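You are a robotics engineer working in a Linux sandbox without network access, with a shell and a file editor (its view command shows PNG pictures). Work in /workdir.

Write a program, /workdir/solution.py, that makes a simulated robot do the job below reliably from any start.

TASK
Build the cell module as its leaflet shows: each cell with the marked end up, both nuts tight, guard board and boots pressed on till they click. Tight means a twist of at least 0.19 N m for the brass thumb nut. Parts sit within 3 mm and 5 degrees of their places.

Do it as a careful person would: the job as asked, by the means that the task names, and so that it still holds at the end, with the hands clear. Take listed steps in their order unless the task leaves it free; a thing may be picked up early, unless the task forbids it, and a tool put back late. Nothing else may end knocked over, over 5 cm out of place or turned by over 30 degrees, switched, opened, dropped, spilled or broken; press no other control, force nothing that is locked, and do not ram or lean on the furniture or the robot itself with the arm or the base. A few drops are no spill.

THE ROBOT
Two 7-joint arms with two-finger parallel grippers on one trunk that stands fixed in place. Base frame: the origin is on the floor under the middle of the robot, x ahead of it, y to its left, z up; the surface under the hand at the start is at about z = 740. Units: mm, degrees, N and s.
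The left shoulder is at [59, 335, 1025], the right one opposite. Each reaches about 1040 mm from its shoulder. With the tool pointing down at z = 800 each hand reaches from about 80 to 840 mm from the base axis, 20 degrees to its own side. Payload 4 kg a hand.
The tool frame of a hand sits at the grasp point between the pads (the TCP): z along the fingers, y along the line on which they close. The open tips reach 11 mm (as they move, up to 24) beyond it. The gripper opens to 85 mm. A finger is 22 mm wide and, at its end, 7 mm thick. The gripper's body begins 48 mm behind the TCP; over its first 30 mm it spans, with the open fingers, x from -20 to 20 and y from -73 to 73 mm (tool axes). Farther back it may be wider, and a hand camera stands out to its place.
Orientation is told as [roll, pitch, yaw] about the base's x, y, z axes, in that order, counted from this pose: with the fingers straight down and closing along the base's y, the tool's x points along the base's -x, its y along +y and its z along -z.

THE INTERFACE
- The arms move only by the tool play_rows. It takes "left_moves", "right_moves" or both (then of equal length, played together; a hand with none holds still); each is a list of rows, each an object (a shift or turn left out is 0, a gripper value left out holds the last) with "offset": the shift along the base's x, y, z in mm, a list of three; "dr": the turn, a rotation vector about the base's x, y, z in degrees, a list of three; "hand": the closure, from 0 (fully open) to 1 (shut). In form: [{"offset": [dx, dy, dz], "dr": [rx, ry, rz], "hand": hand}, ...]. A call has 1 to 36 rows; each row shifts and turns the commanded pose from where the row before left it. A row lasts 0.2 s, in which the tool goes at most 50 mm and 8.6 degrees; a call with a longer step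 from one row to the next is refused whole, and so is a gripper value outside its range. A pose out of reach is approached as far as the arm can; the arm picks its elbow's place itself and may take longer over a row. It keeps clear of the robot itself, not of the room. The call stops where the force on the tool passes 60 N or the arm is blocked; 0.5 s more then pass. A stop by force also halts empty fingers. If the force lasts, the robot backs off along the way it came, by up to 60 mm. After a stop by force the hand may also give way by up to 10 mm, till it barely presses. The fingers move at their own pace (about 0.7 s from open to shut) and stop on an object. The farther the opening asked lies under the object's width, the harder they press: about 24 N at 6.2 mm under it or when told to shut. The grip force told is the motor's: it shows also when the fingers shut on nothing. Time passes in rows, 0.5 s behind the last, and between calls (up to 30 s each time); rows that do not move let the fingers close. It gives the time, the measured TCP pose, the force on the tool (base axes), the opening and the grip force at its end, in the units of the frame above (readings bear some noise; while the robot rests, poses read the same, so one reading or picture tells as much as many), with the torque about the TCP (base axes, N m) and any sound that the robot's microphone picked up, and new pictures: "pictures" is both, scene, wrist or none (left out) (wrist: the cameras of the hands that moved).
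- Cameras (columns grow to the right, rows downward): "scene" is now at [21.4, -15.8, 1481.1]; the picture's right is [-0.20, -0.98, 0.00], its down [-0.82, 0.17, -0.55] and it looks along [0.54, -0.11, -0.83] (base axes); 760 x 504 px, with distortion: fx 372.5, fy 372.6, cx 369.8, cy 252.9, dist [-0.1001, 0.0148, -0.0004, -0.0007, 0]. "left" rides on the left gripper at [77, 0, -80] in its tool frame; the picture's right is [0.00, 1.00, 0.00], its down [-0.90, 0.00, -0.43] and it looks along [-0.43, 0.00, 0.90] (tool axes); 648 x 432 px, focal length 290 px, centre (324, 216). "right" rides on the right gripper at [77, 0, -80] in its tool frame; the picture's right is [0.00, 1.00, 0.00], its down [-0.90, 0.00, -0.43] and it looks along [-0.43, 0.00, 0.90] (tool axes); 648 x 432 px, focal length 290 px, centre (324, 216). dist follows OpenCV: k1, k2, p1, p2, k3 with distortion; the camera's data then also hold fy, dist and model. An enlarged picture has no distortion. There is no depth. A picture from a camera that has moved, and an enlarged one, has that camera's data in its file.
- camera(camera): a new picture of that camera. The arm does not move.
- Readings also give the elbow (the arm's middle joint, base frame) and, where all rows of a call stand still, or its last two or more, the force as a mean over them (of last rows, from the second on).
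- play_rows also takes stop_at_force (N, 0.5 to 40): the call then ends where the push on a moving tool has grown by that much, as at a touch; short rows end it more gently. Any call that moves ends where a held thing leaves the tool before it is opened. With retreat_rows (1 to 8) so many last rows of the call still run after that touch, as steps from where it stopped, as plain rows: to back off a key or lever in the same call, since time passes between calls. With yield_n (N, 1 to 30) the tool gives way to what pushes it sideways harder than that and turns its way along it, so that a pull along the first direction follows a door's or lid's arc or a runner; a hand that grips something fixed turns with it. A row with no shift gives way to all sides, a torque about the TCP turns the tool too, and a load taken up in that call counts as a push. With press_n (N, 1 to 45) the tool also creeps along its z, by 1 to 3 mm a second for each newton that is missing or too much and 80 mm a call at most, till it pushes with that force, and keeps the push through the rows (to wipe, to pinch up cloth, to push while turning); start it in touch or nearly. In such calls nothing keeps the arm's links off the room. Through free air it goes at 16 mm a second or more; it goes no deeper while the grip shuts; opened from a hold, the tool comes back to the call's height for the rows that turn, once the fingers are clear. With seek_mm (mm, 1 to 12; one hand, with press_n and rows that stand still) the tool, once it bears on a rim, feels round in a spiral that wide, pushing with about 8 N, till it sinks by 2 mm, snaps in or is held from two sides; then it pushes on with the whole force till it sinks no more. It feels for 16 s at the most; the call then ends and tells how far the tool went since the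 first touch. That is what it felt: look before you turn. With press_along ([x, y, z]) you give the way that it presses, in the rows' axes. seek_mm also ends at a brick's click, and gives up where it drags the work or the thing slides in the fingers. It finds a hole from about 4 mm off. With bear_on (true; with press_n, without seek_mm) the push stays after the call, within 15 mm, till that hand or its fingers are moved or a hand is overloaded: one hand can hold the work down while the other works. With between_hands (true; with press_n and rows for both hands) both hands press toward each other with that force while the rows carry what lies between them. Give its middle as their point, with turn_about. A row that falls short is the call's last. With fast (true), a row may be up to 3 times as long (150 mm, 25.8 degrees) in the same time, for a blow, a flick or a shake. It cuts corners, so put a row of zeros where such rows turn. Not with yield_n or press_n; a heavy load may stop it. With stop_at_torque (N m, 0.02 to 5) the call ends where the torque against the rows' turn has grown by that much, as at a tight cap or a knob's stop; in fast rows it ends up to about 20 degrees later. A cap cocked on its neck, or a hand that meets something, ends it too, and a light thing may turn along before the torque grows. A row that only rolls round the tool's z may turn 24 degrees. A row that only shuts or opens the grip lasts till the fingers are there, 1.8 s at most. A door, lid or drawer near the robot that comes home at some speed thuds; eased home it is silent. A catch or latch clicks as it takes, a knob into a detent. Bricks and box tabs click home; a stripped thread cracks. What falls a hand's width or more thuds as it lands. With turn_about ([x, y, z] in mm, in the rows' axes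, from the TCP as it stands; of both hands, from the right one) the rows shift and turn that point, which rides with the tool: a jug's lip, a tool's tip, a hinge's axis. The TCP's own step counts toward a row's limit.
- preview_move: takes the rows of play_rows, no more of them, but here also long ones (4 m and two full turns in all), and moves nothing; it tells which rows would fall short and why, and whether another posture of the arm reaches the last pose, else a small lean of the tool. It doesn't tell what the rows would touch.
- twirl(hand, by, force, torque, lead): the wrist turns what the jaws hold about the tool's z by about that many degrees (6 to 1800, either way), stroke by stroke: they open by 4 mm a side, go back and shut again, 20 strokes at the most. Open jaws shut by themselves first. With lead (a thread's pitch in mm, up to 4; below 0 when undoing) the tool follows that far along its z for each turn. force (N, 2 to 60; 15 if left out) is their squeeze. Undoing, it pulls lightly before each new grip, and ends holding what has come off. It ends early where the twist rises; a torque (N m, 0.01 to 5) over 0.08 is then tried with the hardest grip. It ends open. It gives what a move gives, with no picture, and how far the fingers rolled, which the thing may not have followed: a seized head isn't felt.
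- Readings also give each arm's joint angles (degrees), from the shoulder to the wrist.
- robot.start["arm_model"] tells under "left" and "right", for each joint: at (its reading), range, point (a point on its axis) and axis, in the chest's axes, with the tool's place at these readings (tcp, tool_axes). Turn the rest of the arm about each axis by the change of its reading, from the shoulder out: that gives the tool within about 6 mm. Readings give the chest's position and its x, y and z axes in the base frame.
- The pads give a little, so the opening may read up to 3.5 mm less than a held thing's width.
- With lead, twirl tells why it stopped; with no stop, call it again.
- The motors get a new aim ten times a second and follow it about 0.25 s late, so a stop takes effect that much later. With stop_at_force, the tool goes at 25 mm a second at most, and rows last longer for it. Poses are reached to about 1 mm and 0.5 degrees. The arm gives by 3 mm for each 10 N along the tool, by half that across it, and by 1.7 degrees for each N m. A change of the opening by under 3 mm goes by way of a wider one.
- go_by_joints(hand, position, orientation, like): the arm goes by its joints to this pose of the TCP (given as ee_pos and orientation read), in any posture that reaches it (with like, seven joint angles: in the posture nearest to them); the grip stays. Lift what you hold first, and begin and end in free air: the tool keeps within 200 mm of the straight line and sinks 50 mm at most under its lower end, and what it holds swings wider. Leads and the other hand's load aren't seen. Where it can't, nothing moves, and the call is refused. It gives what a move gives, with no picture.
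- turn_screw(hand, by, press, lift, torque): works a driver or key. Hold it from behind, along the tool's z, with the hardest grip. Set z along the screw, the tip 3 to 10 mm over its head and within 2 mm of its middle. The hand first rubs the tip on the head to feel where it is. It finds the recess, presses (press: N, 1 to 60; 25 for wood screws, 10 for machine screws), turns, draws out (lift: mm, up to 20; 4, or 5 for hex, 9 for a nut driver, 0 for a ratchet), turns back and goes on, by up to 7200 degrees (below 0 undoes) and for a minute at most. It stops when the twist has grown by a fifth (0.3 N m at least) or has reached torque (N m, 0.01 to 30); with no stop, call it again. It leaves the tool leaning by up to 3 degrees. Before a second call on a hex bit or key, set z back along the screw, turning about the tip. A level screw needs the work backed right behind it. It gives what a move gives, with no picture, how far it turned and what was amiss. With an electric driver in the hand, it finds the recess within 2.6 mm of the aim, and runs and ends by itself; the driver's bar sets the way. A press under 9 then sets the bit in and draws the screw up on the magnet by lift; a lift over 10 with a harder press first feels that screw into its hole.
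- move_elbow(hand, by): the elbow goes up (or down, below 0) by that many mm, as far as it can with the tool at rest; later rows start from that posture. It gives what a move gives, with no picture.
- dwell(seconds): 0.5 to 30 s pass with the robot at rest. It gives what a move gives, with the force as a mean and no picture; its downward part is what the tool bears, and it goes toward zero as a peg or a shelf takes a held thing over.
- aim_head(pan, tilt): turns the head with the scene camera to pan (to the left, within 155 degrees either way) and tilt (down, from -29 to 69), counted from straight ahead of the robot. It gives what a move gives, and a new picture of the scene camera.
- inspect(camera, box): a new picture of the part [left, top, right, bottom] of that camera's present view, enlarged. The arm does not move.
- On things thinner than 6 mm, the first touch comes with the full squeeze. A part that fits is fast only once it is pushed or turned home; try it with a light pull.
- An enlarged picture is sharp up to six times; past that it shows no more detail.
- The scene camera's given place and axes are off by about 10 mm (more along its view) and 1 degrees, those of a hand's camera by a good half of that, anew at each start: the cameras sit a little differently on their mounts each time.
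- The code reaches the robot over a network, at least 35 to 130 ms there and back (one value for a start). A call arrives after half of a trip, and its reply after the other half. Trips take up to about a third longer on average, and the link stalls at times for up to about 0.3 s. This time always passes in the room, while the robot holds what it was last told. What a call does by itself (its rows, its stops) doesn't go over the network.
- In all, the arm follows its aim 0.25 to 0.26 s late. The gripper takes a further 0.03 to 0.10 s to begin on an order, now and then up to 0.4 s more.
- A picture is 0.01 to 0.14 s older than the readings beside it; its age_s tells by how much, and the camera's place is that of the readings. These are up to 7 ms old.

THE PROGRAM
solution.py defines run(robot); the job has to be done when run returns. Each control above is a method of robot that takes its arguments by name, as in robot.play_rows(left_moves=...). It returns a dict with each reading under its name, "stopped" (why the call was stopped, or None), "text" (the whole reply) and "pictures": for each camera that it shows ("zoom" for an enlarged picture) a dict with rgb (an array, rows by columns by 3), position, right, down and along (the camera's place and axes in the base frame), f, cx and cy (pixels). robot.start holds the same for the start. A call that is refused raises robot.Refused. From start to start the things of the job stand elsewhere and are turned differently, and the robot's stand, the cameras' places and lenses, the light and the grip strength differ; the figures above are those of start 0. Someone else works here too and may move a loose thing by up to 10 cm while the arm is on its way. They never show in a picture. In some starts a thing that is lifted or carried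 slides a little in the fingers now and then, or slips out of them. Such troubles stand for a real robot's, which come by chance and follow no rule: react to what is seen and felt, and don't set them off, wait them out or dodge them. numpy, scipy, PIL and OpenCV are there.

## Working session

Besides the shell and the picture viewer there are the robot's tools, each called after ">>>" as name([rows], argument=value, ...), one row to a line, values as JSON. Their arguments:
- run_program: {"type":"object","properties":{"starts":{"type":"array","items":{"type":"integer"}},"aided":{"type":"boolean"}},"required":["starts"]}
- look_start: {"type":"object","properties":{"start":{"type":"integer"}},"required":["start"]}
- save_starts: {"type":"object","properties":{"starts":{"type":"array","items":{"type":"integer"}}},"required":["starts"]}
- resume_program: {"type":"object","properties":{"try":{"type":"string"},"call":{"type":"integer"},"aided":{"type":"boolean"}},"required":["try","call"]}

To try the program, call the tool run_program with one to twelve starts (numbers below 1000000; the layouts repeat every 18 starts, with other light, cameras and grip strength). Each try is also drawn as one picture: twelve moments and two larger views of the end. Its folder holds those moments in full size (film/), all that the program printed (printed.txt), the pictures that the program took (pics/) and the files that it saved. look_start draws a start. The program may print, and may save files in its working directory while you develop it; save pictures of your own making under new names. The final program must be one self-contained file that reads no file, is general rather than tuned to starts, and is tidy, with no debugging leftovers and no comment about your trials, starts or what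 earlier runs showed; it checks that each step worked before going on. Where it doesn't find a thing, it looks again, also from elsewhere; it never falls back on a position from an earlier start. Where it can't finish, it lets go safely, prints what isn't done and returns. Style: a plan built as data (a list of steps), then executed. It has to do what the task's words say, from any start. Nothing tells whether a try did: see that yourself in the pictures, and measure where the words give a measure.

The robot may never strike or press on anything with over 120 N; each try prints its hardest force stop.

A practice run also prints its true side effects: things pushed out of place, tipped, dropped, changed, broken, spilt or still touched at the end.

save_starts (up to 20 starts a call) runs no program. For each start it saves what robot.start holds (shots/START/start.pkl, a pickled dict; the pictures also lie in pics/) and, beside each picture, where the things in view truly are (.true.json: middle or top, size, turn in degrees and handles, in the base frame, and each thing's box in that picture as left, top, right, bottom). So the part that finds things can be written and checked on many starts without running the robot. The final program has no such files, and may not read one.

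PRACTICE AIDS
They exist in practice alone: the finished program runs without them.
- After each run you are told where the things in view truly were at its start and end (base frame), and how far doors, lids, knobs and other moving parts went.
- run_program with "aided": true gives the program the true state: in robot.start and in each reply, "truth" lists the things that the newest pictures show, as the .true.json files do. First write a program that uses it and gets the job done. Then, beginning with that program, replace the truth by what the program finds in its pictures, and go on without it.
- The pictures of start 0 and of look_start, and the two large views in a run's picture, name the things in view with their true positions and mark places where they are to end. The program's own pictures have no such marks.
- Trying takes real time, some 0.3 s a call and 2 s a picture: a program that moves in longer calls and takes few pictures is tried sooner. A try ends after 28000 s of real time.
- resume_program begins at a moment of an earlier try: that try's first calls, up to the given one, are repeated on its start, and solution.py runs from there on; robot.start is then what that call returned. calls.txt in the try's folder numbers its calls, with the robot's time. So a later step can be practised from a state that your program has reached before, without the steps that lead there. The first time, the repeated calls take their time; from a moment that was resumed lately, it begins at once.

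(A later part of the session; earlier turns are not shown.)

```bash
cd /workdir; sed -n 561,1080p solution.py
```

```text
    """Finds the camera corrections with which the rays to the same features meet."""
    cameras = list(dict.fromkeys(view.camera for view in views))
    features = [table_features(view, middle) for view in views]
    pairs = []
    for (i, a), (j, b) in itertools.combinations(enumerate(features), 2):
        if length(views[i].eye - views[j].eye) < 20 or min(len(a[0]), len(b[0])) < 2:
            continue
        close = np.uint8(length(a[0][:, None] - b[0]) < 70)
        for best in cv2.BFMatcher().knnMatch(a[1], b[1], 2, mask=close):
            if len(best) == 2 and best[0].distance < min(220, 0.75 * best[1].distance):
                pairs.append((i, j, a[2][best[0].queryIdx], b[2][best[0].trainIdx]))
    first, second, first_ray, second_ray = map(np.array, zip(*pairs))
    given, owner = np.array([view.given for view in views]), [cameras.index(view.camera) for view in views]

    def corrections(values):
        return pose(values.reshape(-1, 6)[:, :3], rot(values.reshape(-1, 6)[:, 3:] / 10))

    def misses(values):
        frames = given @ corrections(values)[owner]
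        a, b = frames[first], frames[second]
        normal = unit(np.cross(dot(a[:, :3, :3], first_ray[:, None]), dot(b[:, :3, :3], second_ray[:, None])))
        return np.append(dot(b[:, :3, 3] - a[:, :3, 3], normal), 0.02 * values)

    values = np.zeros(6 * len(cameras))
    for width in (5, 2, 1, 0.5, 0.25):
        values = least_squares(misses, values, loss='cauchy', f_scale=width, max_nfev=30).x
    for camera, correction in zip(cameras, corrections(values)):
        camera.correction = correction


def balance_colours(views):
    """Scales each camera's colours so that the table comes out a neutral grey of 1."""
    for camera in {view.camera for view in views}:
        pixels = np.concatenate([view.rgb[::6, ::6].reshape(-1, 3) for view in views if view.camera is camera]) + 1.0
        weakest = pixels.min(axis=1)
        camera.balance = np.float32(1 / np.median(pixels[weakest > 0.68 * np.percentile(weakest, 85)], axis=0))


def agreement(item, views, things):
    """How well an item's edges and its colours agree with the views, each from 0 to 1, and how many edge samples are in sight."""
    edges, colours, hits = [], [], []
    model, others = item.model, solids_of(things, item)
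    skin, normals = apply(item.pose, model.skin), model.normals @ item.pose[:3, :3].T
    for view in views:
        found = match_edges(item, view, 1, others)
        if found is None:
            continue
        edges.append(found.weights * np.exp(-found.errors ** 2 / (0.8 + 0.3 * dot(found.normals, found.normals))))
        samples = in_sight(item, view, skin, (dot(normals, unit(view.eye - skin)) > 0.3) & (model.colours > 0), others)
        column, row = np.round(view.project(skin[samples])[0]).astype(int).T
        colours.append(model.colours[samples])
        hits.append(view.colours[row, column] >> shaded(model.colours, normals)[samples] & 1)
    if not edges:
        return Agreement(0, 0, 0)
    edges, colours, hits = map(np.concatenate, (edges, colours, hits))
    shares = [(hits[colours == colour].sum() + 1) / (np.sum(colours == colour) + 2) for colour in {*colours, model.key}]
    return Agreement(edges.sum() / (len(edges) + 20), (np.mean(shares) + min(shares)) / 2, len(edges))


def shaded(colours, normals):
    """White shows as such only where the light falls on it."""
    return np.where((colours == COLOURS.index('white')) & (normals[:, 2] < 0.6), COLOURS.index('grey'), colours)


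def quality(item, views, things):
    return np.prod(agreement(item, views, things)[:2]) * (1 + 0.05 * item.pose[2, 2])


def is_seen(item, views, things):
    edges, colours, _ = agreement(item, views, things)
    return edges * max(colours + 0.6, 0.85) > 0.4


def turned_over(item, views, others, slack):
    """A part refitted the other way up, and how many times likelier that is."""
    if item.kind in EITHER_WAY_UP or item.kind not in HOLDS:
        return item, 0
    trials, merits = [Item(item.kind, item.pose), Item(item.kind, item.pose @ item.model.flip)], []
    refine([[trial] for trial in trials], views, others, NEAR, slack)
    for trial in trials:
        edges, colours, samples = agreement(trial, views, others)
        merits.append(edges * samples ** 0.25 * colours ** 0.5 * np.interp(trial.air(others), (1, 4), (1, 0.76)))
    return trials[1], merits[1] / (merits[0] + 1e-6)


def is_there(item, views, things):
    """Whether the views show an item as it is thought to be, and not rather the other way up."""
    others = without(things, item)
    return is_seen(item, views, others) and turned_over(item, views, others, (2, 2, 2, 3, 3, 3))[1] < 1.08 + 0.1 / len(views)


def is_missed(item, views, things):
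    """Whether the views should show an item and do not."""
    return agreement(item, views, things).samples > 25 and not is_there(item, views, things)


def stance_of(frame):
    return 'upright' if abs(frame[2, 2]) > 0.99 else 'lying' if abs(frame[2, 2]) < 0.1 else 'leaning'


class Finder:
    """Finds parts in a region by the share of the views that see each colour at each place in space."""

    GRID = 2.5

    def __init__(self, views, middle, half):
        self.views, self.corner = views, middle[:2] - half
        self.size = tuple(int(2 * side / self.GRID) for side in np.broadcast_to(half, 2))
        self.layers = {}

    def shows(self, item):
        return sum(view.shows(view.project(item.centre)[0], 10) for view in self.views) > 2

    def layer(self, level):
        """For each colour and each place at one height, the percentage of the views that see it there."""
        if level not in self.layers:
            counts = np.zeros((len(COLOURS), *self.size[::-1]), np.uint8)
            for view in self.views:
                bits = cv2.warpPerspective(view.colours | 1, view.plane((*self.corner, TABLE + level * self.GRID), self.GRID),
                                           self.size, flags=cv2.INTER_NEAREST | cv2.WARP_INVERSE_MAP)
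                for colour, count in enumerate(counts):
                    count += bits & 1 << colour > 0
            self.layers[level] = np.uint8(counts * (100 / np.float32(counts[0] + 0.4)))
        return self.layers[level]

    @staticmethod
    def template(model, axes):
        """Places round a turned model's middle, the colour to be seen at each, and its weight."""
        normals = model.normals @ axes.T
        bare = (normals[:, 2] > -0.2) & (model.colours > 0) & ~model.solids.hides(model.skin, 5000 * axes[2])
        points, normals = (model.skin[bare] - model.middle) @ axes.T, normals[bare]
        colours, key = shaded(model.colours[bare], normals), points[model.colours[bare] == model.key]
        shares = {colour: np.sum(colours == colour) ** 0.15 for colour in set(colours) if COLOURS[colour] not in ('grey', 'metal')}
        rows = []
        for colour, share in shares.items():
            picked = np.random.default_rng(0).permutation(np.flatnonzero(colours == colour))[:int(20 + model.radius / 3)]
            rows += [(points[i] - normals[i] * (1, 1, 0), colour, share / sum(shares.values()) / len(picked)) for i in picked]
        outward = ring(1, 0.4 / (1 + model.radius / 100))
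        for out in outward:
            rows.append((key[np.argmax(key @ (out + 0.1 * Z) - 0.05 * length(key[:, :2]))] + out * (4 + model.radius / 60),
                         model.key, -0.5 / len(outward)))
        return rows

    def score(self, model, axes, height):
        total = np.zeros(self.size[::-1], np.float32)
        rows, columns = total.shape
        for point, colour, weight in self.template(model, axes):
            x, y, level = np.round((point + Z * (height - TABLE)) / self.GRID).astype(int)
            if abs(x) < columns and abs(y) < rows:
                total[max(-y, 0):rows - y, max(-x, 0):columns - x] += (
                    np.float32(weight / 100) * self.layer(level)[colour, max(y, 0):rows + y, max(x, 0):columns + x])
        return total

    def guesses(self, model, frames, known):
        """For the likeliest places in turn, poses that a part may have there; frames are the heights and orientations to try."""
        spots = np.dstack(np.meshgrid(*map(np.arange, self.size))) * self.GRID + self.corner
        floor = Relief(solids_of(known)).under(spots)
        scores = np.array([np.float16(self.score(model, frame[:3, :3], frame[2, 3]) * (floor < frame[2, 3] + 3)) for frame in frames])
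        best = scores.max(axis=0).astype(np.float32)
        while best.max() > 0.15:
            row, column = np.unravel_index(best.argmax(), best.shape)
            away = length(spots - spots[row, column])
            best *= np.where(away < 6 + model.radius / 10, 0, np.where(away < 6 + model.radius, 0.7, 1))
            patch = slice(max(row - 2, 0), row + 3), slice(max(column - 2, 0), column + 3)
            around, poses = scores[(..., *patch)].reshape(len(frames), -1), []
            for index in np.argsort(-around.max(axis=1)):
                frame = shifted(frames[index], (*spots[patch].reshape(-1, 2)[around[index].argmax()], 0)) @ pose(-model.middle)
                if all(model.turn_between(frame, other) > 600 / model.radius for other in poses):
                    poses.append(frame)
                if len(poses) > 90 / model.radius:
                    break
            yield poses

    def settle(self, item, known):
        """The part fitted to the views from a guess, either way up, with its quality."""
        refine([[item]], self.views, known, (16, 12, 12, 8, 8, 6) if item.model.radius > 100 else (8, 6), SLIDING)
        refine([[item]], self.views, known, FAR)
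        other, odds = turned_over(item, self.views, known, LOOSE)
        if odds > 1 + 0.08 * item.pose[2, 2]:
            item = other
        return quality(item, self.views, known) * item.has_room(known), item

    def best_of(self, items, known):
        return max((self.settle(item, known) for item in items), key=lambda pair: pair[0])

    def reconsider(self, item, things):
        """Refits a stubby part, which looks much alike from all sides, from each way in which it may lie."""
        poses = pose(item.centre, np.array([np.eye(3), *tipped(60, 45 * Y, 90 * Y)])) @ pose(-item.model.middle)
        merit, best = self.best_of([Item(item.kind, frame) for frame in poses], without(things, item))
        if merit > 1.15 * quality(item, self.views, things):
            item.pose = best.pose

    def find(self, kind, count, known, stances=STANCES, heights=None, doubt=0.45):
        """Up to count parts of a kind that are none of the known things, the best ones first."""
        model, stock, sure, likely = MODELS[kind], KIT[kind], [], []
        frames = [pose(Z * (TABLE + height - ((model.hull - model.middle) @ axes[2]).min()), axes)
                  for height in heights or stock.heights for axes in stock.orientations]
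        for pool in filter(None, ([frame for frame in frames if stance_of(frame) == stance] for stance in stances)):
            places = ([item for item in (Item(kind, frame) for frame in poses) if item.has_room(known + sure, 4)]
                      for poses in itertools.islice(self.guesses(model, pool, known + sure), 100))
            for place in itertools.islice(filter(None, places), count - len(sure) + 5):
                merit, item = self.best_of(place, known + sure)
                if merit > stock.sure and stance_of(item.pose) != 'leaning':
                    sure.append(item)
                elif merit > (1 - doubt) * stock.sure:
                    likely.append((merit, item))
                if len(sure) == count:
                    return sure
        for _, item in sorted(likely, key=lambda pair: -pair[0]):
            if len(sure) < count and item.has_room(sure):
                sure.append(item)
        return sure
# ---------------------------------------------------------------- the robot

DOWN = np.diag([-1.0, 1, -1])
FOCAL, HALF_PICTURE, WIDE_BOX = 290, np.array([324, 216]), (122, 0, 527, 270)
WIDE_SIGHT = CAMERA_MOUNT @ pose(axes=rot(15.6 * X))
PICK_PLAY, RELEASE_PLAY = 10, 5
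REST_JOINTS = [-30, 20, -10, 80, 0, 80, 110]
WRIST = Model(None, 7, [rod(82, -145, -97), rod(102, -360, -137), box(29, 40, -126, -80, None, -41.5),
                        box(41, 36, -121, -79, None, 82.5), box(38, 36, -131, -97, None, 54), box(49, 98, -175, -137, None, 56.5)])


def tip_reach(opening):
    """How far the finger tips reach beyond the TCP."""
    return np.sqrt(57.15 ** 2 - (opening / 2 - 4.8) ** 2) - 33


@lru_cache
def gripper(opening):
    """The palm and the fingers with their links, in the tool's frame."""
    pad, tip = opening / 2, tip_reach(opening)
    elbow = min(57 + 0.6 * pad, 71)
    blocks = [(22, pad, pad + 7.5, tip - 38, tip), (15, pad + 7.5, pad + 14, tip - 38, tip - 6.5),
              (28, pad, pad + 21.5, tip - 55, tip - 38), (28, pad + 21.5, (pad + 31 + elbow) / 2, tip - 70, tip - 43),
              (39, (pad + 6) / 2, pad + 15, tip - 70, tip - 40), (39, 0, elbow, -100, min(tip - 70, -50))]
    return Model(None, 4, [box(across, outer - inner, back, front, None, 0, side * (inner + outer) / 2)
                           for across, inner, outer, back, front in blocks for side in (-1, 1)])


def line(start, offset, stride):
    """Poses from a start to an offset from it, at most a stride apart."""
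    return shifted(start, np.linspace(0, 1, int(length(offset) / stride) + 2)[:, None] * offset)


class Trouble(Exception):
    """A step did not go as planned."""


class Rig:
    """The robot's controls and its newest readings."""

    def __init__(self, robot):
        self.robot, self.readings, self.sounds = robot, dict(robot.start), []
        self.head, self.camera = np.add(self.readings['chest position'], (20, 0, 455)), Camera()
        self.arms = [Arm(self, 'left', 1), Arm(self, 'right', -1)]
        self.cameras = [self.camera, *(arm.camera for arm in self.arms)]

    def call(self, control, **arguments):
        try:
            reply = getattr(self.robot, control)(**arguments)
        except self.robot.Refused as refusal:
            raise Trouble(f'{control} was refused: {refusal}') from None
        self.readings.update(reply)
        self.sounds += re.findall('snap|click|pop', str(reply.get('heard')))
        return reply

    @property
    def latched(self):
        """Whether a catch was heard to take, and not to let go again."""
        return bool(self.sounds) and self.sounds[-1] != 'pop'

    def zoom(self, camera, box):
        return self.call('inspect', camera=camera, box=[int(side) for side in box])['pictures']['zoom']

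    def overview(self, pan, tilt, boxes):
        self.call('aim_head', pan=float(pan), tilt=float(tilt))
        return [View(self.camera, self.zoom('scene', box)) for box in boxes]


class Arm:
    """One arm with its gripper and camera."""

    def __init__(self, rig, name, side):
        self.rig, self.name, self.side = rig, name, side
        self.camera = Camera()
        self.load = self.width = self.in_hand = self.origin = None
        model = rig.readings['arm_model'][name]
        joints = np.array([*model['point'][1::2], model['tcp']])
        self.shoulder = joints[0] + rig.readings['chest position']
        self.upper, self.fore, self.hand = length(np.diff(joints, axis=0))
        self.rest = pose(self.shoulder + (390, side * 170, 40), rot(side * 90 * Z) @ DOWN)

    def read(self, reading):
        return np.array(self.rig.readings[f'{self.name}_{reading}'], float)

    @property
    def pose(self):
        return pose(self.read('ee_pos'), Rotation.from_euler('xyz', self.read('orientation'), degrees=True).as_matrix() @ DOWN)

    @property
    def opening(self):
        return float(self.read('opening'))

    @property
    def roll(self):
        """The last joint's angle; the two arms count it in mirrored ways."""
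        return -self.side * self.read('joint angles')[6]

    @property
    def is_wound_up(self):
        """Whether the shoulder or the wrist has flipped over, from where a joint would soon run into its end."""
        joints = self.read('joint angles')
        return min(joints[1], joints[5]) < -8 or abs(joints[2]) > 100

    def posture(self, tool):
        """With the elbow up: the stretch of the arm, the bend and the roll of the wrist, and the slope of the upper arm."""
        along = tool[..., :3, 2]
        span = tool[..., :3, 3] - self.hand * along - self.shoulder
        stretch, ahead = length(span), unit(span)
        foot = np.clip((self.upper ** 2 + stretch ** 2 - self.fore ** 2) / (2 * stretch), 0, self.upper)[..., None]
        elbow = ahead * foot + np.cross(ahead, unit(np.cross(Z, ahead))) * np.sqrt(self.upper ** 2 - foot ** 2)
        forearm = span - elbow
        roll = np.degrees(np.arctan2(dot(forearm, tool[..., :3, 1]), dot(forearm, tool[..., :3, 0])))
        return stretch, angle(forearm, along), roll, 90 - angle(ahead, Z) + angle(ahead, elbow)

    def strain(self, tool):
        """0 for an easy posture, 1 and more for one that is too near a joint's limit."""
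        stretch, bend, roll, slope = self.posture(tool)
        return np.maximum.reduce([0 * bend, (stretch - 670) / 52, (350 - stretch) / 70, (bend - 98) / 14,
                                  (45 - bend) / 22, (np.abs(roll) - 120) / 35, (slope - 70) / 14])

    def within_reach(self, tools):
        """The poses, drawn toward the shoulder where the arm would be stretched out."""
        inward = unit((self.shoulder - tools[:, :3, 3]) * (1, 1, 0))
        return shifted(tools, inward * np.maximum(self.posture(tools)[0] - 724, 0)[:, None])

    @property
    def outline(self):
        """Points all over the hand and what it holds, in the tool's frame."""
        load = [apply(self.in_hand, self.load.model.hull)] if self.load else []
        return np.vstack([gripper(round(self.opening)).hull, WRIST.hull, *load])

    def course(self, goal, stride=45):
        """The tool's poses from here to the goal, a row apart, rolling the way that the wrist allows."""
        start = self.pose
        lean = swing(start[:3, 2], goal[:3, 2])
        twist = rotvec((lean @ start[:3, :3]).T @ goal[:3, :3])[2]
        if gap(start, goal)[1] > 15:
            twist += 360 * np.round((self.roll - self.posture(goal)[2] - twist) / 360)
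        count = int(max(gap(start, goal)[0] / stride, (length(rotvec(lean)) + abs(twist)) / 8.3)) + 1
        part = np.linspace(0, 1, count + 1)[:, None]
        return pose(start[:3, 3] + part * (goal - start)[:3, 3], rot(part * rotvec(lean)) @ start[:3, :3] @ rot(part * twist * Z))

    def play(self, poses, opening=None, **options):
        """Plays the steps between the poses and returns the reply."""
        grip = {} if opening is None else {'hand': float(np.clip(1 - opening / 85, 0, 1))}
        rows = [{'offset': (b - a)[:3, 3].tolist(), 'dr': rotvec(b[:3, :3] @ a[:3, :3].T).tolist(), **grip}
                for a, b in zip(poses, poses[1:])]
        for first in range(0, len(rows), 36):
            reply = self.rig.call('play_rows', **{f'{self.name}_moves': rows[first:first + 36]}, **options)
            self.follow_load()
            if reply['stopped']:
                break
        return reply

    def follow_load(self):
        if self.load:
            self.load.pose = self.pose @ self.in_hand
            if self.opening < self.width - 6:
                lost, self.load = self.load, None
                self.set_fingers(self.width)
                raise Trouble(f'the {lost.kind} slipped out of the fingers')

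    def follow(self, poses, opening=None):
        """Goes through free air along the poses and comes to rest at the last one."""
        for tolerance in (20, 10, 5):
            stopped = self.play([*poses, poses[-1], poses[-1]], opening)['stopped']
            distance, turn = gap(self.pose, poses[-1])
            if stopped or distance > tolerance or turn > tolerance:
                raise Trouble(f"the {self.name} arm fell short by {distance:.0f} mm ({stopped or 'out of reach'})")
            if distance < 4 and turn < 2:
                return
            poses = self.course(poses[-1])

    def move(self, goal, stride=45):
        self.follow(self.course(goal, stride))

    def unwind(self):
        """Goes high up and, if the robot finds a way, by the joints to the resting pose."""
        self.play(line(self.pose, max((self.rest - self.pose)[2, 3], 0) * Z, 35))
        orientation = Rotation.from_matrix(self.rest[:3, :3] @ DOWN).as_euler('xyz', degrees=True)
        with suppress(Trouble):
            self.rig.call('go_by_joints', hand=self.name, position=self.rest[:3, 3].tolist(),
                          orientation=orientation.tolist(), like=REST_JOINTS)
        self.follow_load()

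    def approach(self, goal, tolerance):
        """Goes slowly to a pose among other things, and gives up where it touches them twice."""
        touches = 0
        for _ in range(4):
            if gap(goal, self.pose)[0] > tolerance and touches < 2:
                touches += bool(self.play(self.course(goal, 5), stop_at_force=6)['stopped'])
        if gap(goal, self.pose)[0] > tolerance + 2:
            raise Trouble(f'the {self.name} hand has met something')

    def press(self, direction, force, seconds, **options):
        """Creeps along a direction till it pushes with a force, having given way to any push from the side."""
        push = self.read('mean force')
        eased = shifted(self.pose, 0.2 * (push - direction * (push @ direction)) * (length(np.cross(push, direction)) > 1.5))
        rows = int(np.clip(seconds / 0.2, 4, 36))
        return self.play([self.pose] + [eased] * rows, press_n=force, press_along=direction.tolist(), **options)

    def set_fingers(self, opening):
        self.play([self.pose] * 4, opening)

    def take(self, item, width):
        """Shuts the fingers on an item."""
        self.set_fingers(width - 9)
        if not -4.5 < self.opening - width < 3:
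            self.set_fingers(width + PICK_PLAY)
            raise Trouble(f'the fingers did not get hold of the {item.kind}')
        self.load, self.width, self.origin, self.in_hand = item, width, item.pose, inverse(self.pose) @ item.pose

    def lift(self, offset):
        """Draws the held part away bit by bit, and leaves it where it was if more than its own weight comes along."""
        start, way, kind = self.pose, unit(offset), self.load.kind
        for goal in line(start, offset, 13)[1:]:
            self.move(goal, 7)
            if self.read('mean force') @ way < -6:
                self.move(shifted(start, 2 * way), 4)
                self.let_go(way)
                raise Trouble(f'the {kind} is held fast')

    def holding_at(self, place):
        """The tool's pose with which the held part is at a place."""
        return place @ inverse(self.in_hand)

    def let_go(self, way):
        """Stops pushing, opens the fingers a little and draws back."""
        self.load = None
        self.play([self.pose, shifted(self.pose, 0.2 * self.read('mean force'))])
        self.set_fingers(self.width + RELEASE_PLAY)
        self.move(shifted(self.pose, 60 * way), 15)

    def view(self, item=None):
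        """An enlarged picture that frames an item, or else all that lies ahead of the fingers."""
        mount, box = self.pose @ CAMERA_MOUNT, WIDE_BOX
        if item:
            local = apply(inverse(mount) @ item.pose, item.model.hull)
            pixels = np.clip(FOCAL * local[:, :2] / np.maximum(local[:, 2:], 1), -HALF_PICTURE, HALF_PICTURE)
            half = HALF_PICTURE * np.clip((np.ptp(pixels, axis=0) / HALF_PICTURE).max() / 2 + 0.15, 0.3, 1)
            middle = np.clip((pixels.min(axis=0) + pixels.max(axis=0)) / 2 + HALF_PICTURE, half, 2 * HALF_PICTURE - half)
            box = *(middle - half), *(middle + half)
        return View(self.camera, self.rig.zoom(self.name, box), mount, gripper(round(self.opening)).solids.moved(self.pose))

    def viewpoints(self, target, heading, slant, distance):
        """Tool poses from which the camera looks at a target; first those that are easy and nearest to the wanted direction."""
        tilts = [(a, b, 0) for a, b in itertools.product(range(-48, 49, 8), repeat=2) if np.hypot(a, b) < 50]
        axes = (rot(tilts)[:, None] @ DOWN @ rot(np.arange(0, 360, 15)[:, None] * Z)).reshape(-1, 3, 3)
        tools = pose(target - distance * axes[:, :, 2], axes) @ inverse(WIDE_SIGHT)
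        strain, lean = self.strain(tools), angle(tools[:, :3, 2], -Z)
        miss = angle(axes[:, :, 2], rot(heading * Z) @ rot(-slant * Y) @ -Z)
        order = np.argsort(3 * miss + 20 * strain + lean + np.abs(self.posture(tools)[2] - self.roll) / 20)
        return tools[order[(strain[order] < 0.8) & (lean[order] < 45)]]



# ---------------------------------------------------------------- the bench

SURVEY = [(30, 170, -50, 25), (70, 60, 0, 25), (-230, 140, 20, 20), (-150, 30, 110, 25),
          (-180, 210, 200, 25), (80, 170, 160, 8), (40, 220, 80, 30)]
SCENE_TILES = [(x, y, x + 205, y + 136) for x in (175, 360) for y in (135, 255)]
SEARCH = [(x, y, 0) for y in (0, 260, -260) for x in (-300, -80, 140)] + [(-300, 500, 0), (-300, -500, 0), (0, 450, 0)]
SPARE = np.mgrid[-330:-50:20, -340:341:20, 0:1].reshape(3, -1).T
LANDMARKS = ('mat', 'base', 'cover', 'holder', 'cell', 'plate', 'nut')
LEDGES = (3, 14, 25, 36, 60, 85, 102)
TALLEST_LOOSE = TABLE + 78


class Bench:
    """What is known to be on the table, and how the arms get about over it."""

    def __init__(self, rig):
        self.rig, self.middle = rig, None
        self.things, self.module, self.module_lost = [], [], False

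    @property
    def base(self):
        return self.module[0]

    @property
    def up(self):
        return self.base.pose[:3, 2]

    @property
    def complete(self):
        return not self.module_lost and not any(map(self.missing, KIT))

    def loose(self, *kinds):
        return [thing for thing in self.things if thing.kind in kinds and thing not in self.module]

    def strays(self, kind):
        """Loose parts that lie on the module."""
        plate, back = self.base.model.solids.halves[0], inverse(self.base.pose)
        return [item for item in self.loose(kind) if (np.abs(apply(back, item.centre)) < plate)[:2].all()]

    def missing(self, kind):
        return KIT[kind].count - sum(thing.kind == kind for thing in self.things)

    def build_in(self, item, seat):
        item.pose = self.base.pose @ seat
        self.module.append(item)

    def relief(self, but=None):
        return Relief(solids_of(self.things, but))

    def free_places(self, item, orientations, relief):
        """For each orientation, the handiest pose in which a part would rest on level ground with room all round."""
        handy = np.array([470, np.clip(item.centre[1], -220, 220), TABLE])
```

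```bash
cd /workdir; sed -n 1081,1430p solution.py
```

```text
        spots = self.middle + SPARE
        spots = spots[np.argsort(length(spots - handy) + 3 * relief.under(spots, 70))]
        for axes in orientations:
            places = pose(spots, axes) @ pose(-item.model.middle)
            points = apply(places, item.model.hull)
            floors = relief.under(points).min(axis=1)
            for index in np.flatnonzero(relief.under(points, 20).max(axis=1) < np.minimum(floors + 1.5, TABLE + 9))[:1]:
                yield shifted(places[index], (floors[index] - points[index, :, 2].min()) * Z)

    def travel(self, arm, goal, opening=None):
        """Takes an arm up, over everything and down to a pose, with the other arm out of the way."""
        for other in self.rig.arms:
            if other is not arm and goal is not arm.rest and not other.load and gap(other.pose, other.rest)[0] > 30:
                self.travel(other, other.rest)
        if arm.is_wound_up:
            arm.unwind()
        course = self.overhead(arm, goal)
        if arm.strain(course).max() > 1.5:
            halfway = pose((arm.pose + goal)[:3, 3] / 2, DOWN)
            arm.follow(self.overhead(arm, halfway @ pose(axes=rot(arm.posture(halfway)[2] * Z))))
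            course = self.overhead(arm, goal)
        arm.follow(course, opening)
        if gap(arm.pose, goal)[0] > 4:
            arm.move(goal, 30)

    def overhead(self, arm, goal):
        """The tool's poses straight up and then over everything to above a goal."""
        course = arm.course(goal)
        points = apply(course, arm.outline)
        lack = np.maximum(self.relief(arm.load).under(points, 30), TALLEST_LOOSE) + 12 - points[..., 2]
        course[:, 2, 3] = np.maximum(course[:, 2, 3], (course[:, 2, 3] + lack.max(axis=1)).max())
        course = arm.within_reach(course)
        return np.vstack([line(arm.pose, (course[0] - arm.pose)[:3, 3], 35), course])

    def park(self):
        for arm in self.rig.arms:
            if gap(arm.pose, arm.rest)[0] > 30:
                self.travel(arm, arm.rest)

    def tour(self, arm, sights, distance):
        """Views of targets, each from about the wanted heading and slant."""
        views, relief = [], self.relief()
        for target, heading, slant in sights:
            tools = arm.viewpoints(target, heading * arm.side, slant, distance)[:200]
            points = apply(tools, np.vstack([gripper(85).hull[::4], WRIST.hull]))
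            clear = (points[..., 2] > np.maximum(relief.under(points, 15), TALLEST_LOOSE) + 12).all(axis=1)
            for tool in tools[clear][:1]:
                self.travel(arm, tool, 85)
                views.append(arm.view())
        return views

    def spot_mat(self):
        """Roughly where the kit's mat lies."""
        for pan in (0, 25, -25):
            views = self.rig.overview(pan, 52, [(130, 90, 630, 422)])
            balance_colours(views)
            finder = Finder(views, 620 * X, np.array([400, 700]))
            blue = cv2.morphologyEx(finder.layer(2)[MODELS['mat'].key], cv2.MORPH_CLOSE, np.ones((3, 3)))
            for outline in cv2.findContours(blue, cv2.RETR_EXTERNAL, cv2.CHAIN_APPROX_SIMPLE)[0]:
                middle, sides, _ = cv2.minAreaRect(np.float32(outline * finder.GRID + finder.corner))
                if np.abs(sorted(sides) / MODELS['mat'].solids.halves[0, :2] - 2).max() < 0.4:
                    return np.append(middle, TABLE)
        raise Trouble('the kit is not in sight')

    def survey(self):
        """A finder for the whole work place, with pictures from the head and from both hands."""
        self.park()
        sight = self.middle - 70 * X - self.rig.head
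        views = self.rig.overview(np.degrees(np.arctan2(sight[1], sight[0])), 90 - angle(sight, -Z), SCENE_TILES)
        for arm in self.rig.arms:
            views += self.tour(arm, [(self.middle + (x, y * arm.side, 15), heading, slant) for x, y, heading, slant in SURVEY], 350)
        return Finder(views, self.middle - 35 * X, np.array([355, 420]))

    def first_survey(self):
        """Calibrates the cameras and finds everything."""
        self.park()
        self.middle, self.things = self.spot_mat(), []
        finder, landmarks = self.survey(), []
        views = list(finder.views)
        balance_colours(views)
        calibrate_mounts(views, self.middle)
        for kind in LANDMARKS:
            landmarks += finder.find(kind, KIT[kind].count, landmarks, ['upright'])
        for _ in range(2):
            refine([[item] for item in landmarks], views, landmarks, cameras=self.rig.cameras)
        finder.layers.clear()
        self.take_stock(finder)
        if self.module:
            for arm in self.rig.arms[::-1]:
                views += self.tour(arm, [(self.base.pose[:3, 3] + 20 * Z, heading, 35) for heading in (0, -90, 180, 90)], 240)
            for _ in range(2):
                refine([self.module] + [[item] for item in self.loose(*HOLDS)], views, self.things, cameras=self.rig.cameras)
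        for item in self.loose(*HOLDS):
            if item in self.things and item.model.round and stance_of(item.pose) != 'upright':
                self.look_round(item.centre, item)
        self.review()
        if not self.module:
            raise Trouble('the base is not in sight')

    def take_stock(self, finder, suspect=None, **options):
        """Refits what the finder's views show, forgets what is no longer there and finds what is missing."""
        views, trusted = finder.views, without(self.things, suspect)
        if self.module and finder.shows(self.base):
            self.fit_module(views, WIDE, LOOSE)
        for item in self.loose(*HOLDS):
            if item is suspect or finder.shows(item) and is_missed(item, views, self.things):
                refine([[item]], views, self.things, FAR)
                if not is_there(item, views, self.things):
                    self.things.remove(item)
        if self.module_lost:
            for base in finder.find('base', 1, self.loose(*MODELS), doubt=0.7):
                for item in self.module[::-1]:
                    item.pose = base.pose @ inverse(self.base.pose) @ item.pose
                self.fit_module(views, FAR, LOOSE)
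        for kind in filter(self.missing, KIT):
            found = finder.find(kind, self.missing(kind), self.things, **options)
            if found and kind == 'mat':
                flat = pose((*found[0].pose[:2, 3], TABLE), swing(found[0].pose[:3, 2], Z) @ found[0].pose[:3, :3])
                found += [Item(name, flat @ place) for name, place in SURROUNDINGS.items()]
                refine([[item] for item in found[1:]], views, found, WIDE, SLIDING)
            self.things += found
        for item in self.loose(*STUBBY):
            if item not in trusted:
                finder.reconsider(item, self.things)
        self.module = self.module or self.loose('base')

    def fit_module(self, views, reaches, slack, *added):
        """Refits the module with what is being added to it, and notes whether its edges are where they should be."""
        refine([[*self.module, *added]], views, self.things, reaches, slack)
        edges, _, samples = np.array([agreement(item, views, self.things) for item in self.module]).T
        self.module_lost = edges @ samples < 0.28 * samples.sum() - 20

    def track_module(self, arm, *added):
        """Refits the module to a picture from a hand that is over it, and returns the views."""
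        views = [arm.view(self.base)]
        self.fit_module(views, NEAR, SLIDING, *added)
        if self.module_lost:
            raise Trouble('the module is no longer where it was')
        return views

    def look_round(self, place, suspect=None):
        """Takes stock of a place from close by, on the table and on what stands there."""
        target, views = np.append(place[:2], TABLE + 25), []
        for arm in self.rig.arms:
            if arm.side * target[1] > -120:
                views += self.tour(arm, [(target, heading, 30) for heading in (0, -72, -144, 144, 72)], 300)
        self.take_stock(Finder(views, target, 160), suspect, heights=LEDGES, doubt=0.25)

    def review(self, suspect=None):
        """Looks at a doubtful part, farther and farther round for as long as something is missing, and at each find."""
        places = [thing.centre for thing in (suspect, *self.module[:1]) if thing] + [None, *(self.middle + SEARCH)]
        while places and (suspect or not self.complete):
            place, known = places.pop(0), list(self.things)
            if place is None:
                self.take_stock(self.survey())
            else:
                self.look_round(place, suspect)
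            suspect = None
            for item in self.loose(*HOLDS):
                if item not in known and item in self.things and (place is None or length((item.centre - place)[:2]) > 90):
                    self.look_round(item.centre, item)


# ---------------------------------------------------------------- grips

Hold = namedtuple('Hold', 'height turn width bites cost', defaults=[0])
ACROSS, ALONG, ENDWISE = 0 * Z, 90 * Z, 90 * X
BOOT_HOLDS = [Hold(10, ACROSS, 18, (5, 2, -1)), Hold(10, ENDWISE, 20, (7, 4), 20)]
HOLDS = {
    'sensor': [Hold(35, ACROSS, 12, (4, 2, 0, -1, -2)), Hold(9, ACROSS, 7, (4, 2, 0), 20), Hold(23, ENDWISE, 46, (4, 2), 20)],
    'cell': [*(Hold(height, ACROSS, 21, (6, 3, 0, -3)) for height in (55, 15)), Hold(35, ENDWISE, 70, (6, 2, -2), 20)],
    'sleeve': [*(Hold(height, ACROSS, 16, (5, 2, 0, -2)) for height in (39, 11)), Hold(25, ENDWISE, 50, (5, 2), 20)],
    'holder': [Hold(6, ACROSS, 72, (4, 2.5)), Hold(20, ALONG, 34, (7, 5, 4, 3), 25), Hold(6, ENDWISE, 12, (-22,), 25)],
    'plate': [Hold(1, ACROSS, 56, (4, 2.5, 1, -1)), Hold(1, ALONG, 48, (4, 2.5, 1, -1), 3)],
    'cover': [Hold(22, ACROSS, 54, (7, 4)), Hold(31, ALONG, 30, (4, 2.5, 1.5, 0.5), 25), Hold(17.5, ENDWISE, 17, (-15,), 25)],
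    'nut': [Hold(9, ACROSS, 24.4, (6, 3, 0)), Hold(7, ENDWISE, 14, (8, 4), 20)],
    'board': [Hold(14, ACROSS, 30, (3,)), Hold(14, ALONG, 44, (3, 1), 15), Hold(9, ALONG, 56, (5, 2), 30),
              Hold(9, ACROSS, 34, (5, 2), 30)],
    'red boot': BOOT_HOLDS,
    'black boot': BOOT_HOLDS,
}
FIRM_DEPTH, HOVER = 6, 55
EASY, DETOUR, BLIND, HANDOVER = 60, 25, 25, 160
MEETING, STROKE = (540, 0, 1020), 36
ROOMS = ((1, -0.7, 30), (2, 1, 12), (4, 2, 4), (7, 2, 0))
Grip = namedtuple('Grip', 'tool width depth cost')
Move = namedtuple('Move', 'cost arm item grip pick place goal', defaults=[None] * 6)


@lru_cache
def grips(kind):
    """The ways to hold a part, best first: the tool's pose in its frame, leaning about the line on which the fingers close.

    The finger tips are rounded, so a shallow grip must lean and bite with the pads' corners.
    """
    model, found = MODELS[kind], []
    across, back = np.mgrid[-11:11.1:0.5, 0:24:0.5].reshape(2, -1)
    for hold, lean in itertools.product(HOLDS[kind], sorted(range(-180, 180, 6), key=abs)):
        hand, tip = Solids.union([gripper(hold.width + 2).solids, WRIST.solids]), tip_reach(hold.width)
        pad = np.column_stack([across, np.full_like(back, hold.width / 2 - 0.02), tip - back])
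        for rank, bite in enumerate(() if lean and model.round and hold.turn is ENDWISE else hold.bites):
            tool = pose(hold.height * Z, rot(hold.turn) @ rot(lean * Y) @ DOWN) @ pose((bite - tip) * Z)
            depth = np.minimum(11 - np.abs(across), back)[model.solids.distance(apply(tool, pad)) < 0].max(initial=0)
            clear = hand.distance(apply(inverse(tool), np.vstack([model.hull, model.skin]))).min() > 0
            if clear and depth > (1 if 10 < lean % 90 < 80 else 3.9):
                found.append(Grip(tool, hold.width, depth, hold.cost + 3 * rank + 3 * max(FIRM_DEPTH - depth, 0) ** 2))
    return sorted(found, key=cost_of)


def cost_of(option):
    return option.cost


def symmetries(kind):
    """The turns that leave a part as it was."""
    model = MODELS[kind]
    spins = pose(axes=rot(np.arange(0, 360, 10 if model.round else 180)[:, None] * Z))
    return np.vstack([spins, spins @ model.flip]) if kind in EITHER_WAY_UP else spins


def standing(kind, like):
    """The orientations in which a part can be stood on the table, with the same end up as in a pose."""
    yaws = [] if kind == 'sensor' else level(180 if MODELS[kind].round else 30)
    return [yaw @ rot(180 * X * (like[2, 2] < -0.5)) for yaw in yaws]


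def lying(kind):
    return tipped(60, 90 * X) if MODELS[kind].round else []


def way_out(tool):
    """The direction nearest to straight up that runs along the pads."""
    across = tool[:3, 1]
    return unit(Z - across * across[2])


def awkwardness(arm, tools):
    """The cost of tool poses by the arm's posture and the tool's lean; infinite where they cannot be."""
    strain, lean = arm.strain(tools), angle(tools[:, :3, 2], -Z)
    crossing, slant = np.maximum(-arm.side * tools[:, 1, 3], 0), np.abs(tools[:, 2, 1])
    cost = 25 * strain ** 2 + lean / 4 + (crossing / 80) ** 2 + 10 * slant
    return np.where((strain < 1) & (lean < 62) & (slant < 0.65) & (crossing < 280), cost, np.inf)


def tightness(tool, width, play, relief):
    """The cost of the lack of room and of sight for a hand whose fingers open by a play; infinite where it has no room."""
    opened = gripper(width + play)
    points = apply(tool, np.vstack([gripper(width).hull, opened.hull, opened.skin, WRIST.hull, WRIST.skin[::2]]))
    if abs(tool[2, 1]) > 0.1:
        points = np.vstack([points + way_out(tool) * lift for lift in (0, 20, 45)])
    cost = np.inf
    for margin, headroom, penalty in ROOMS:
        if relief.headroom(points, margin) < headroom:
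            break
        cost = penalty
    tip, eye = apply(tool, tip_reach(width) * Z), (tool @ CAMERA_MOUNT)[:3, 3] + HOVER * way_out(tool)
    return cost + BLIND * (relief.headroom(np.linspace(tip, eye, 40)[10:]) < 0)


class Planner:
    """Chooses the part, the arm and the grip, and shuns the tool poses that were tried already."""

    def __init__(self, bench):
        self.bench, self.tried = bench, []

    def best_pose(self, tools, costs, width, play, relief, limit):
        """The least cost among some tool poses if it is under a limit, and which pose has it."""
        for tried in self.tried:
            costs = costs + 30 * (np.abs(tools - tried) < [0.4, 0.4, 0.4, 15]).all(axis=(1, 2))
        best = np.inf, costs.argmin()
        for index in np.argsort(costs):
            if costs[index] >= min(limit, best[0]):
                break
            best = min(best, (costs[index] + tightness(tools[index], width, play, relief), index), key=lambda pair: pair[0])
        return best

    def direct(self, item, goal, relief, straight=False, arms=None):
        """The easiest way to take an item to a goal in one grip; straight asks for the tool along the item's axis."""
        best, alike = Move(np.inf), symmetries(item.kind)
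        for grip, arm in itertools.product(grips(item.kind), arms or self.bench.rig.arms):
            if grip.cost >= best.cost or straight and grip.tool[2, 2] > -0.999:
                continue
            turns, spare = alike @ grip.tool, best.cost - grip.cost
            picks, places = awkwardness(arm, item.pose @ turns), awkwardness(arm, goal @ turns)
            if picks.min() + places.min() >= spare:
                continue
            picking, pick = self.best_pose(item.pose @ turns, picks, grip.width, PICK_PLAY, relief, spare - places.min())
            if picking < spare:
                placing, place = self.best_pose(goal @ turns, places, grip.width, RELEASE_PLAY, relief, spare - picking)
                best = min(best, Move(grip.cost + picking + placing, arm, item, grip, turns[pick], turns[place], goal), key=cost_of)
        return best

    def in_place(self, item, arms, straight=False):
        """The easiest way to grip an item that is to stay where it is."""
        move = self.direct(item, item.pose, self.bench.relief(item), straight, arms)
        if move.arm is None:
            raise Trouble(f'there is no way to reach the {item.kind}')
        return move._replace(place=move.pick)

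    def detours(self, item, relief, orientations, goal, straight):
        """Moves to free places, at the cost of going on from there to the goal or to another free place."""
        for place, drop in itertools.product(self.bench.free_places(item, orientations, relief), (0, 6)):
            move = self.direct(item, shifted(place, drop * Z), relief)
            if move.arm:
                moved = Item(item.kind, place)
                costs = [self.direct(moved, goal, relief, straight).cost]
                if stance_of(place) == 'lying':
                    ends = self.bench.free_places(item, standing(item.kind, goal), relief)
                    costs += [self.direct(moved, end, relief).cost + EASY for end in ends]
                yield move._replace(cost=move.cost + DETOUR + 7 * drop + min(costs), goal=place)

    def meeting(self, giver, item, in_hand, width):
        """The easiest pose in which to offer a held item with its top to the other hand, and how that takes it."""
        taker, best = next(arm for arm in self.bench.rig.arms if arm is not giver), Move(np.inf)
        offers = pose(MEETING, rot(90 * giver.side * X) @ level(15, 360)) @ pose(-item.model.middle)
        giving, holder = giver.strain(offers @ inverse(in_hand)), gripper(width).solids.moved(inverse(in_hand))
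        for grip, turn in itertools.product(grips(item.kind), symmetries(item.kind)):
            tool = turn @ grip.tool
            if tool[2, 2] < -0.999 and grip.cost < best.cost:
                strain = np.maximum(giving, taker.strain(offers @ tool))
                room = holder.distance(apply(line(tool, 40 * Z, 10), gripper(grip.width).hull)).min()
                if strain.min() < 0.8 and room > 1:
                    cost = grip.cost + 25 * strain.min() + 40 / room
                    best = min(best, Move(cost, taker, item, grip, tool, tool, offers[strain.argmin()]), key=cost_of)
        return best

    def handovers(self, item, relief):
        """Ways to pick up an item so that the other hand can take it by its top."""
        for arm in self.bench.rig.arms:
            move = self.direct(item, item.pose, relief, arms=[arm])
            if move.arm:
                onward = self.meeting(arm, item, inverse(move.pick), move.grip.width)
                yield move._replace(cost=move.cost + HANDOVER + onward.cost, place=move.pick, goal=None)

    def route(self, items, goal, straight):
        """The first move of the easiest way to get one of the items to a goal; one without a goal begins a handover."""
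        reliefs = {item: self.bench.relief(item) for item in items}
        moves = [Move(np.inf)] + [self.direct(item, goal, reliefs[item], straight) for item in items]
        if min(map(cost_of, moves)) > EASY:
            for item in items:
                moves += self.detours(item, reliefs[item], standing(item.kind, goal), goal, straight)
        if min(map(cost_of, moves)) > HANDOVER:
            for item in items:
                moves += self.detours(item, reliefs[item], lying(item.kind), goal, straight)
                if item.kind not in IN_TRAY + EITHER_WAY_UP and item.pose[2, 2] < 0.7:
                    moves += self.handovers(item, reliefs[item])
        return min(moves, key=cost_of)

    def resting_place(self, arm):
        """Where the held part is easiest to set down; by preference where it came from."""
```

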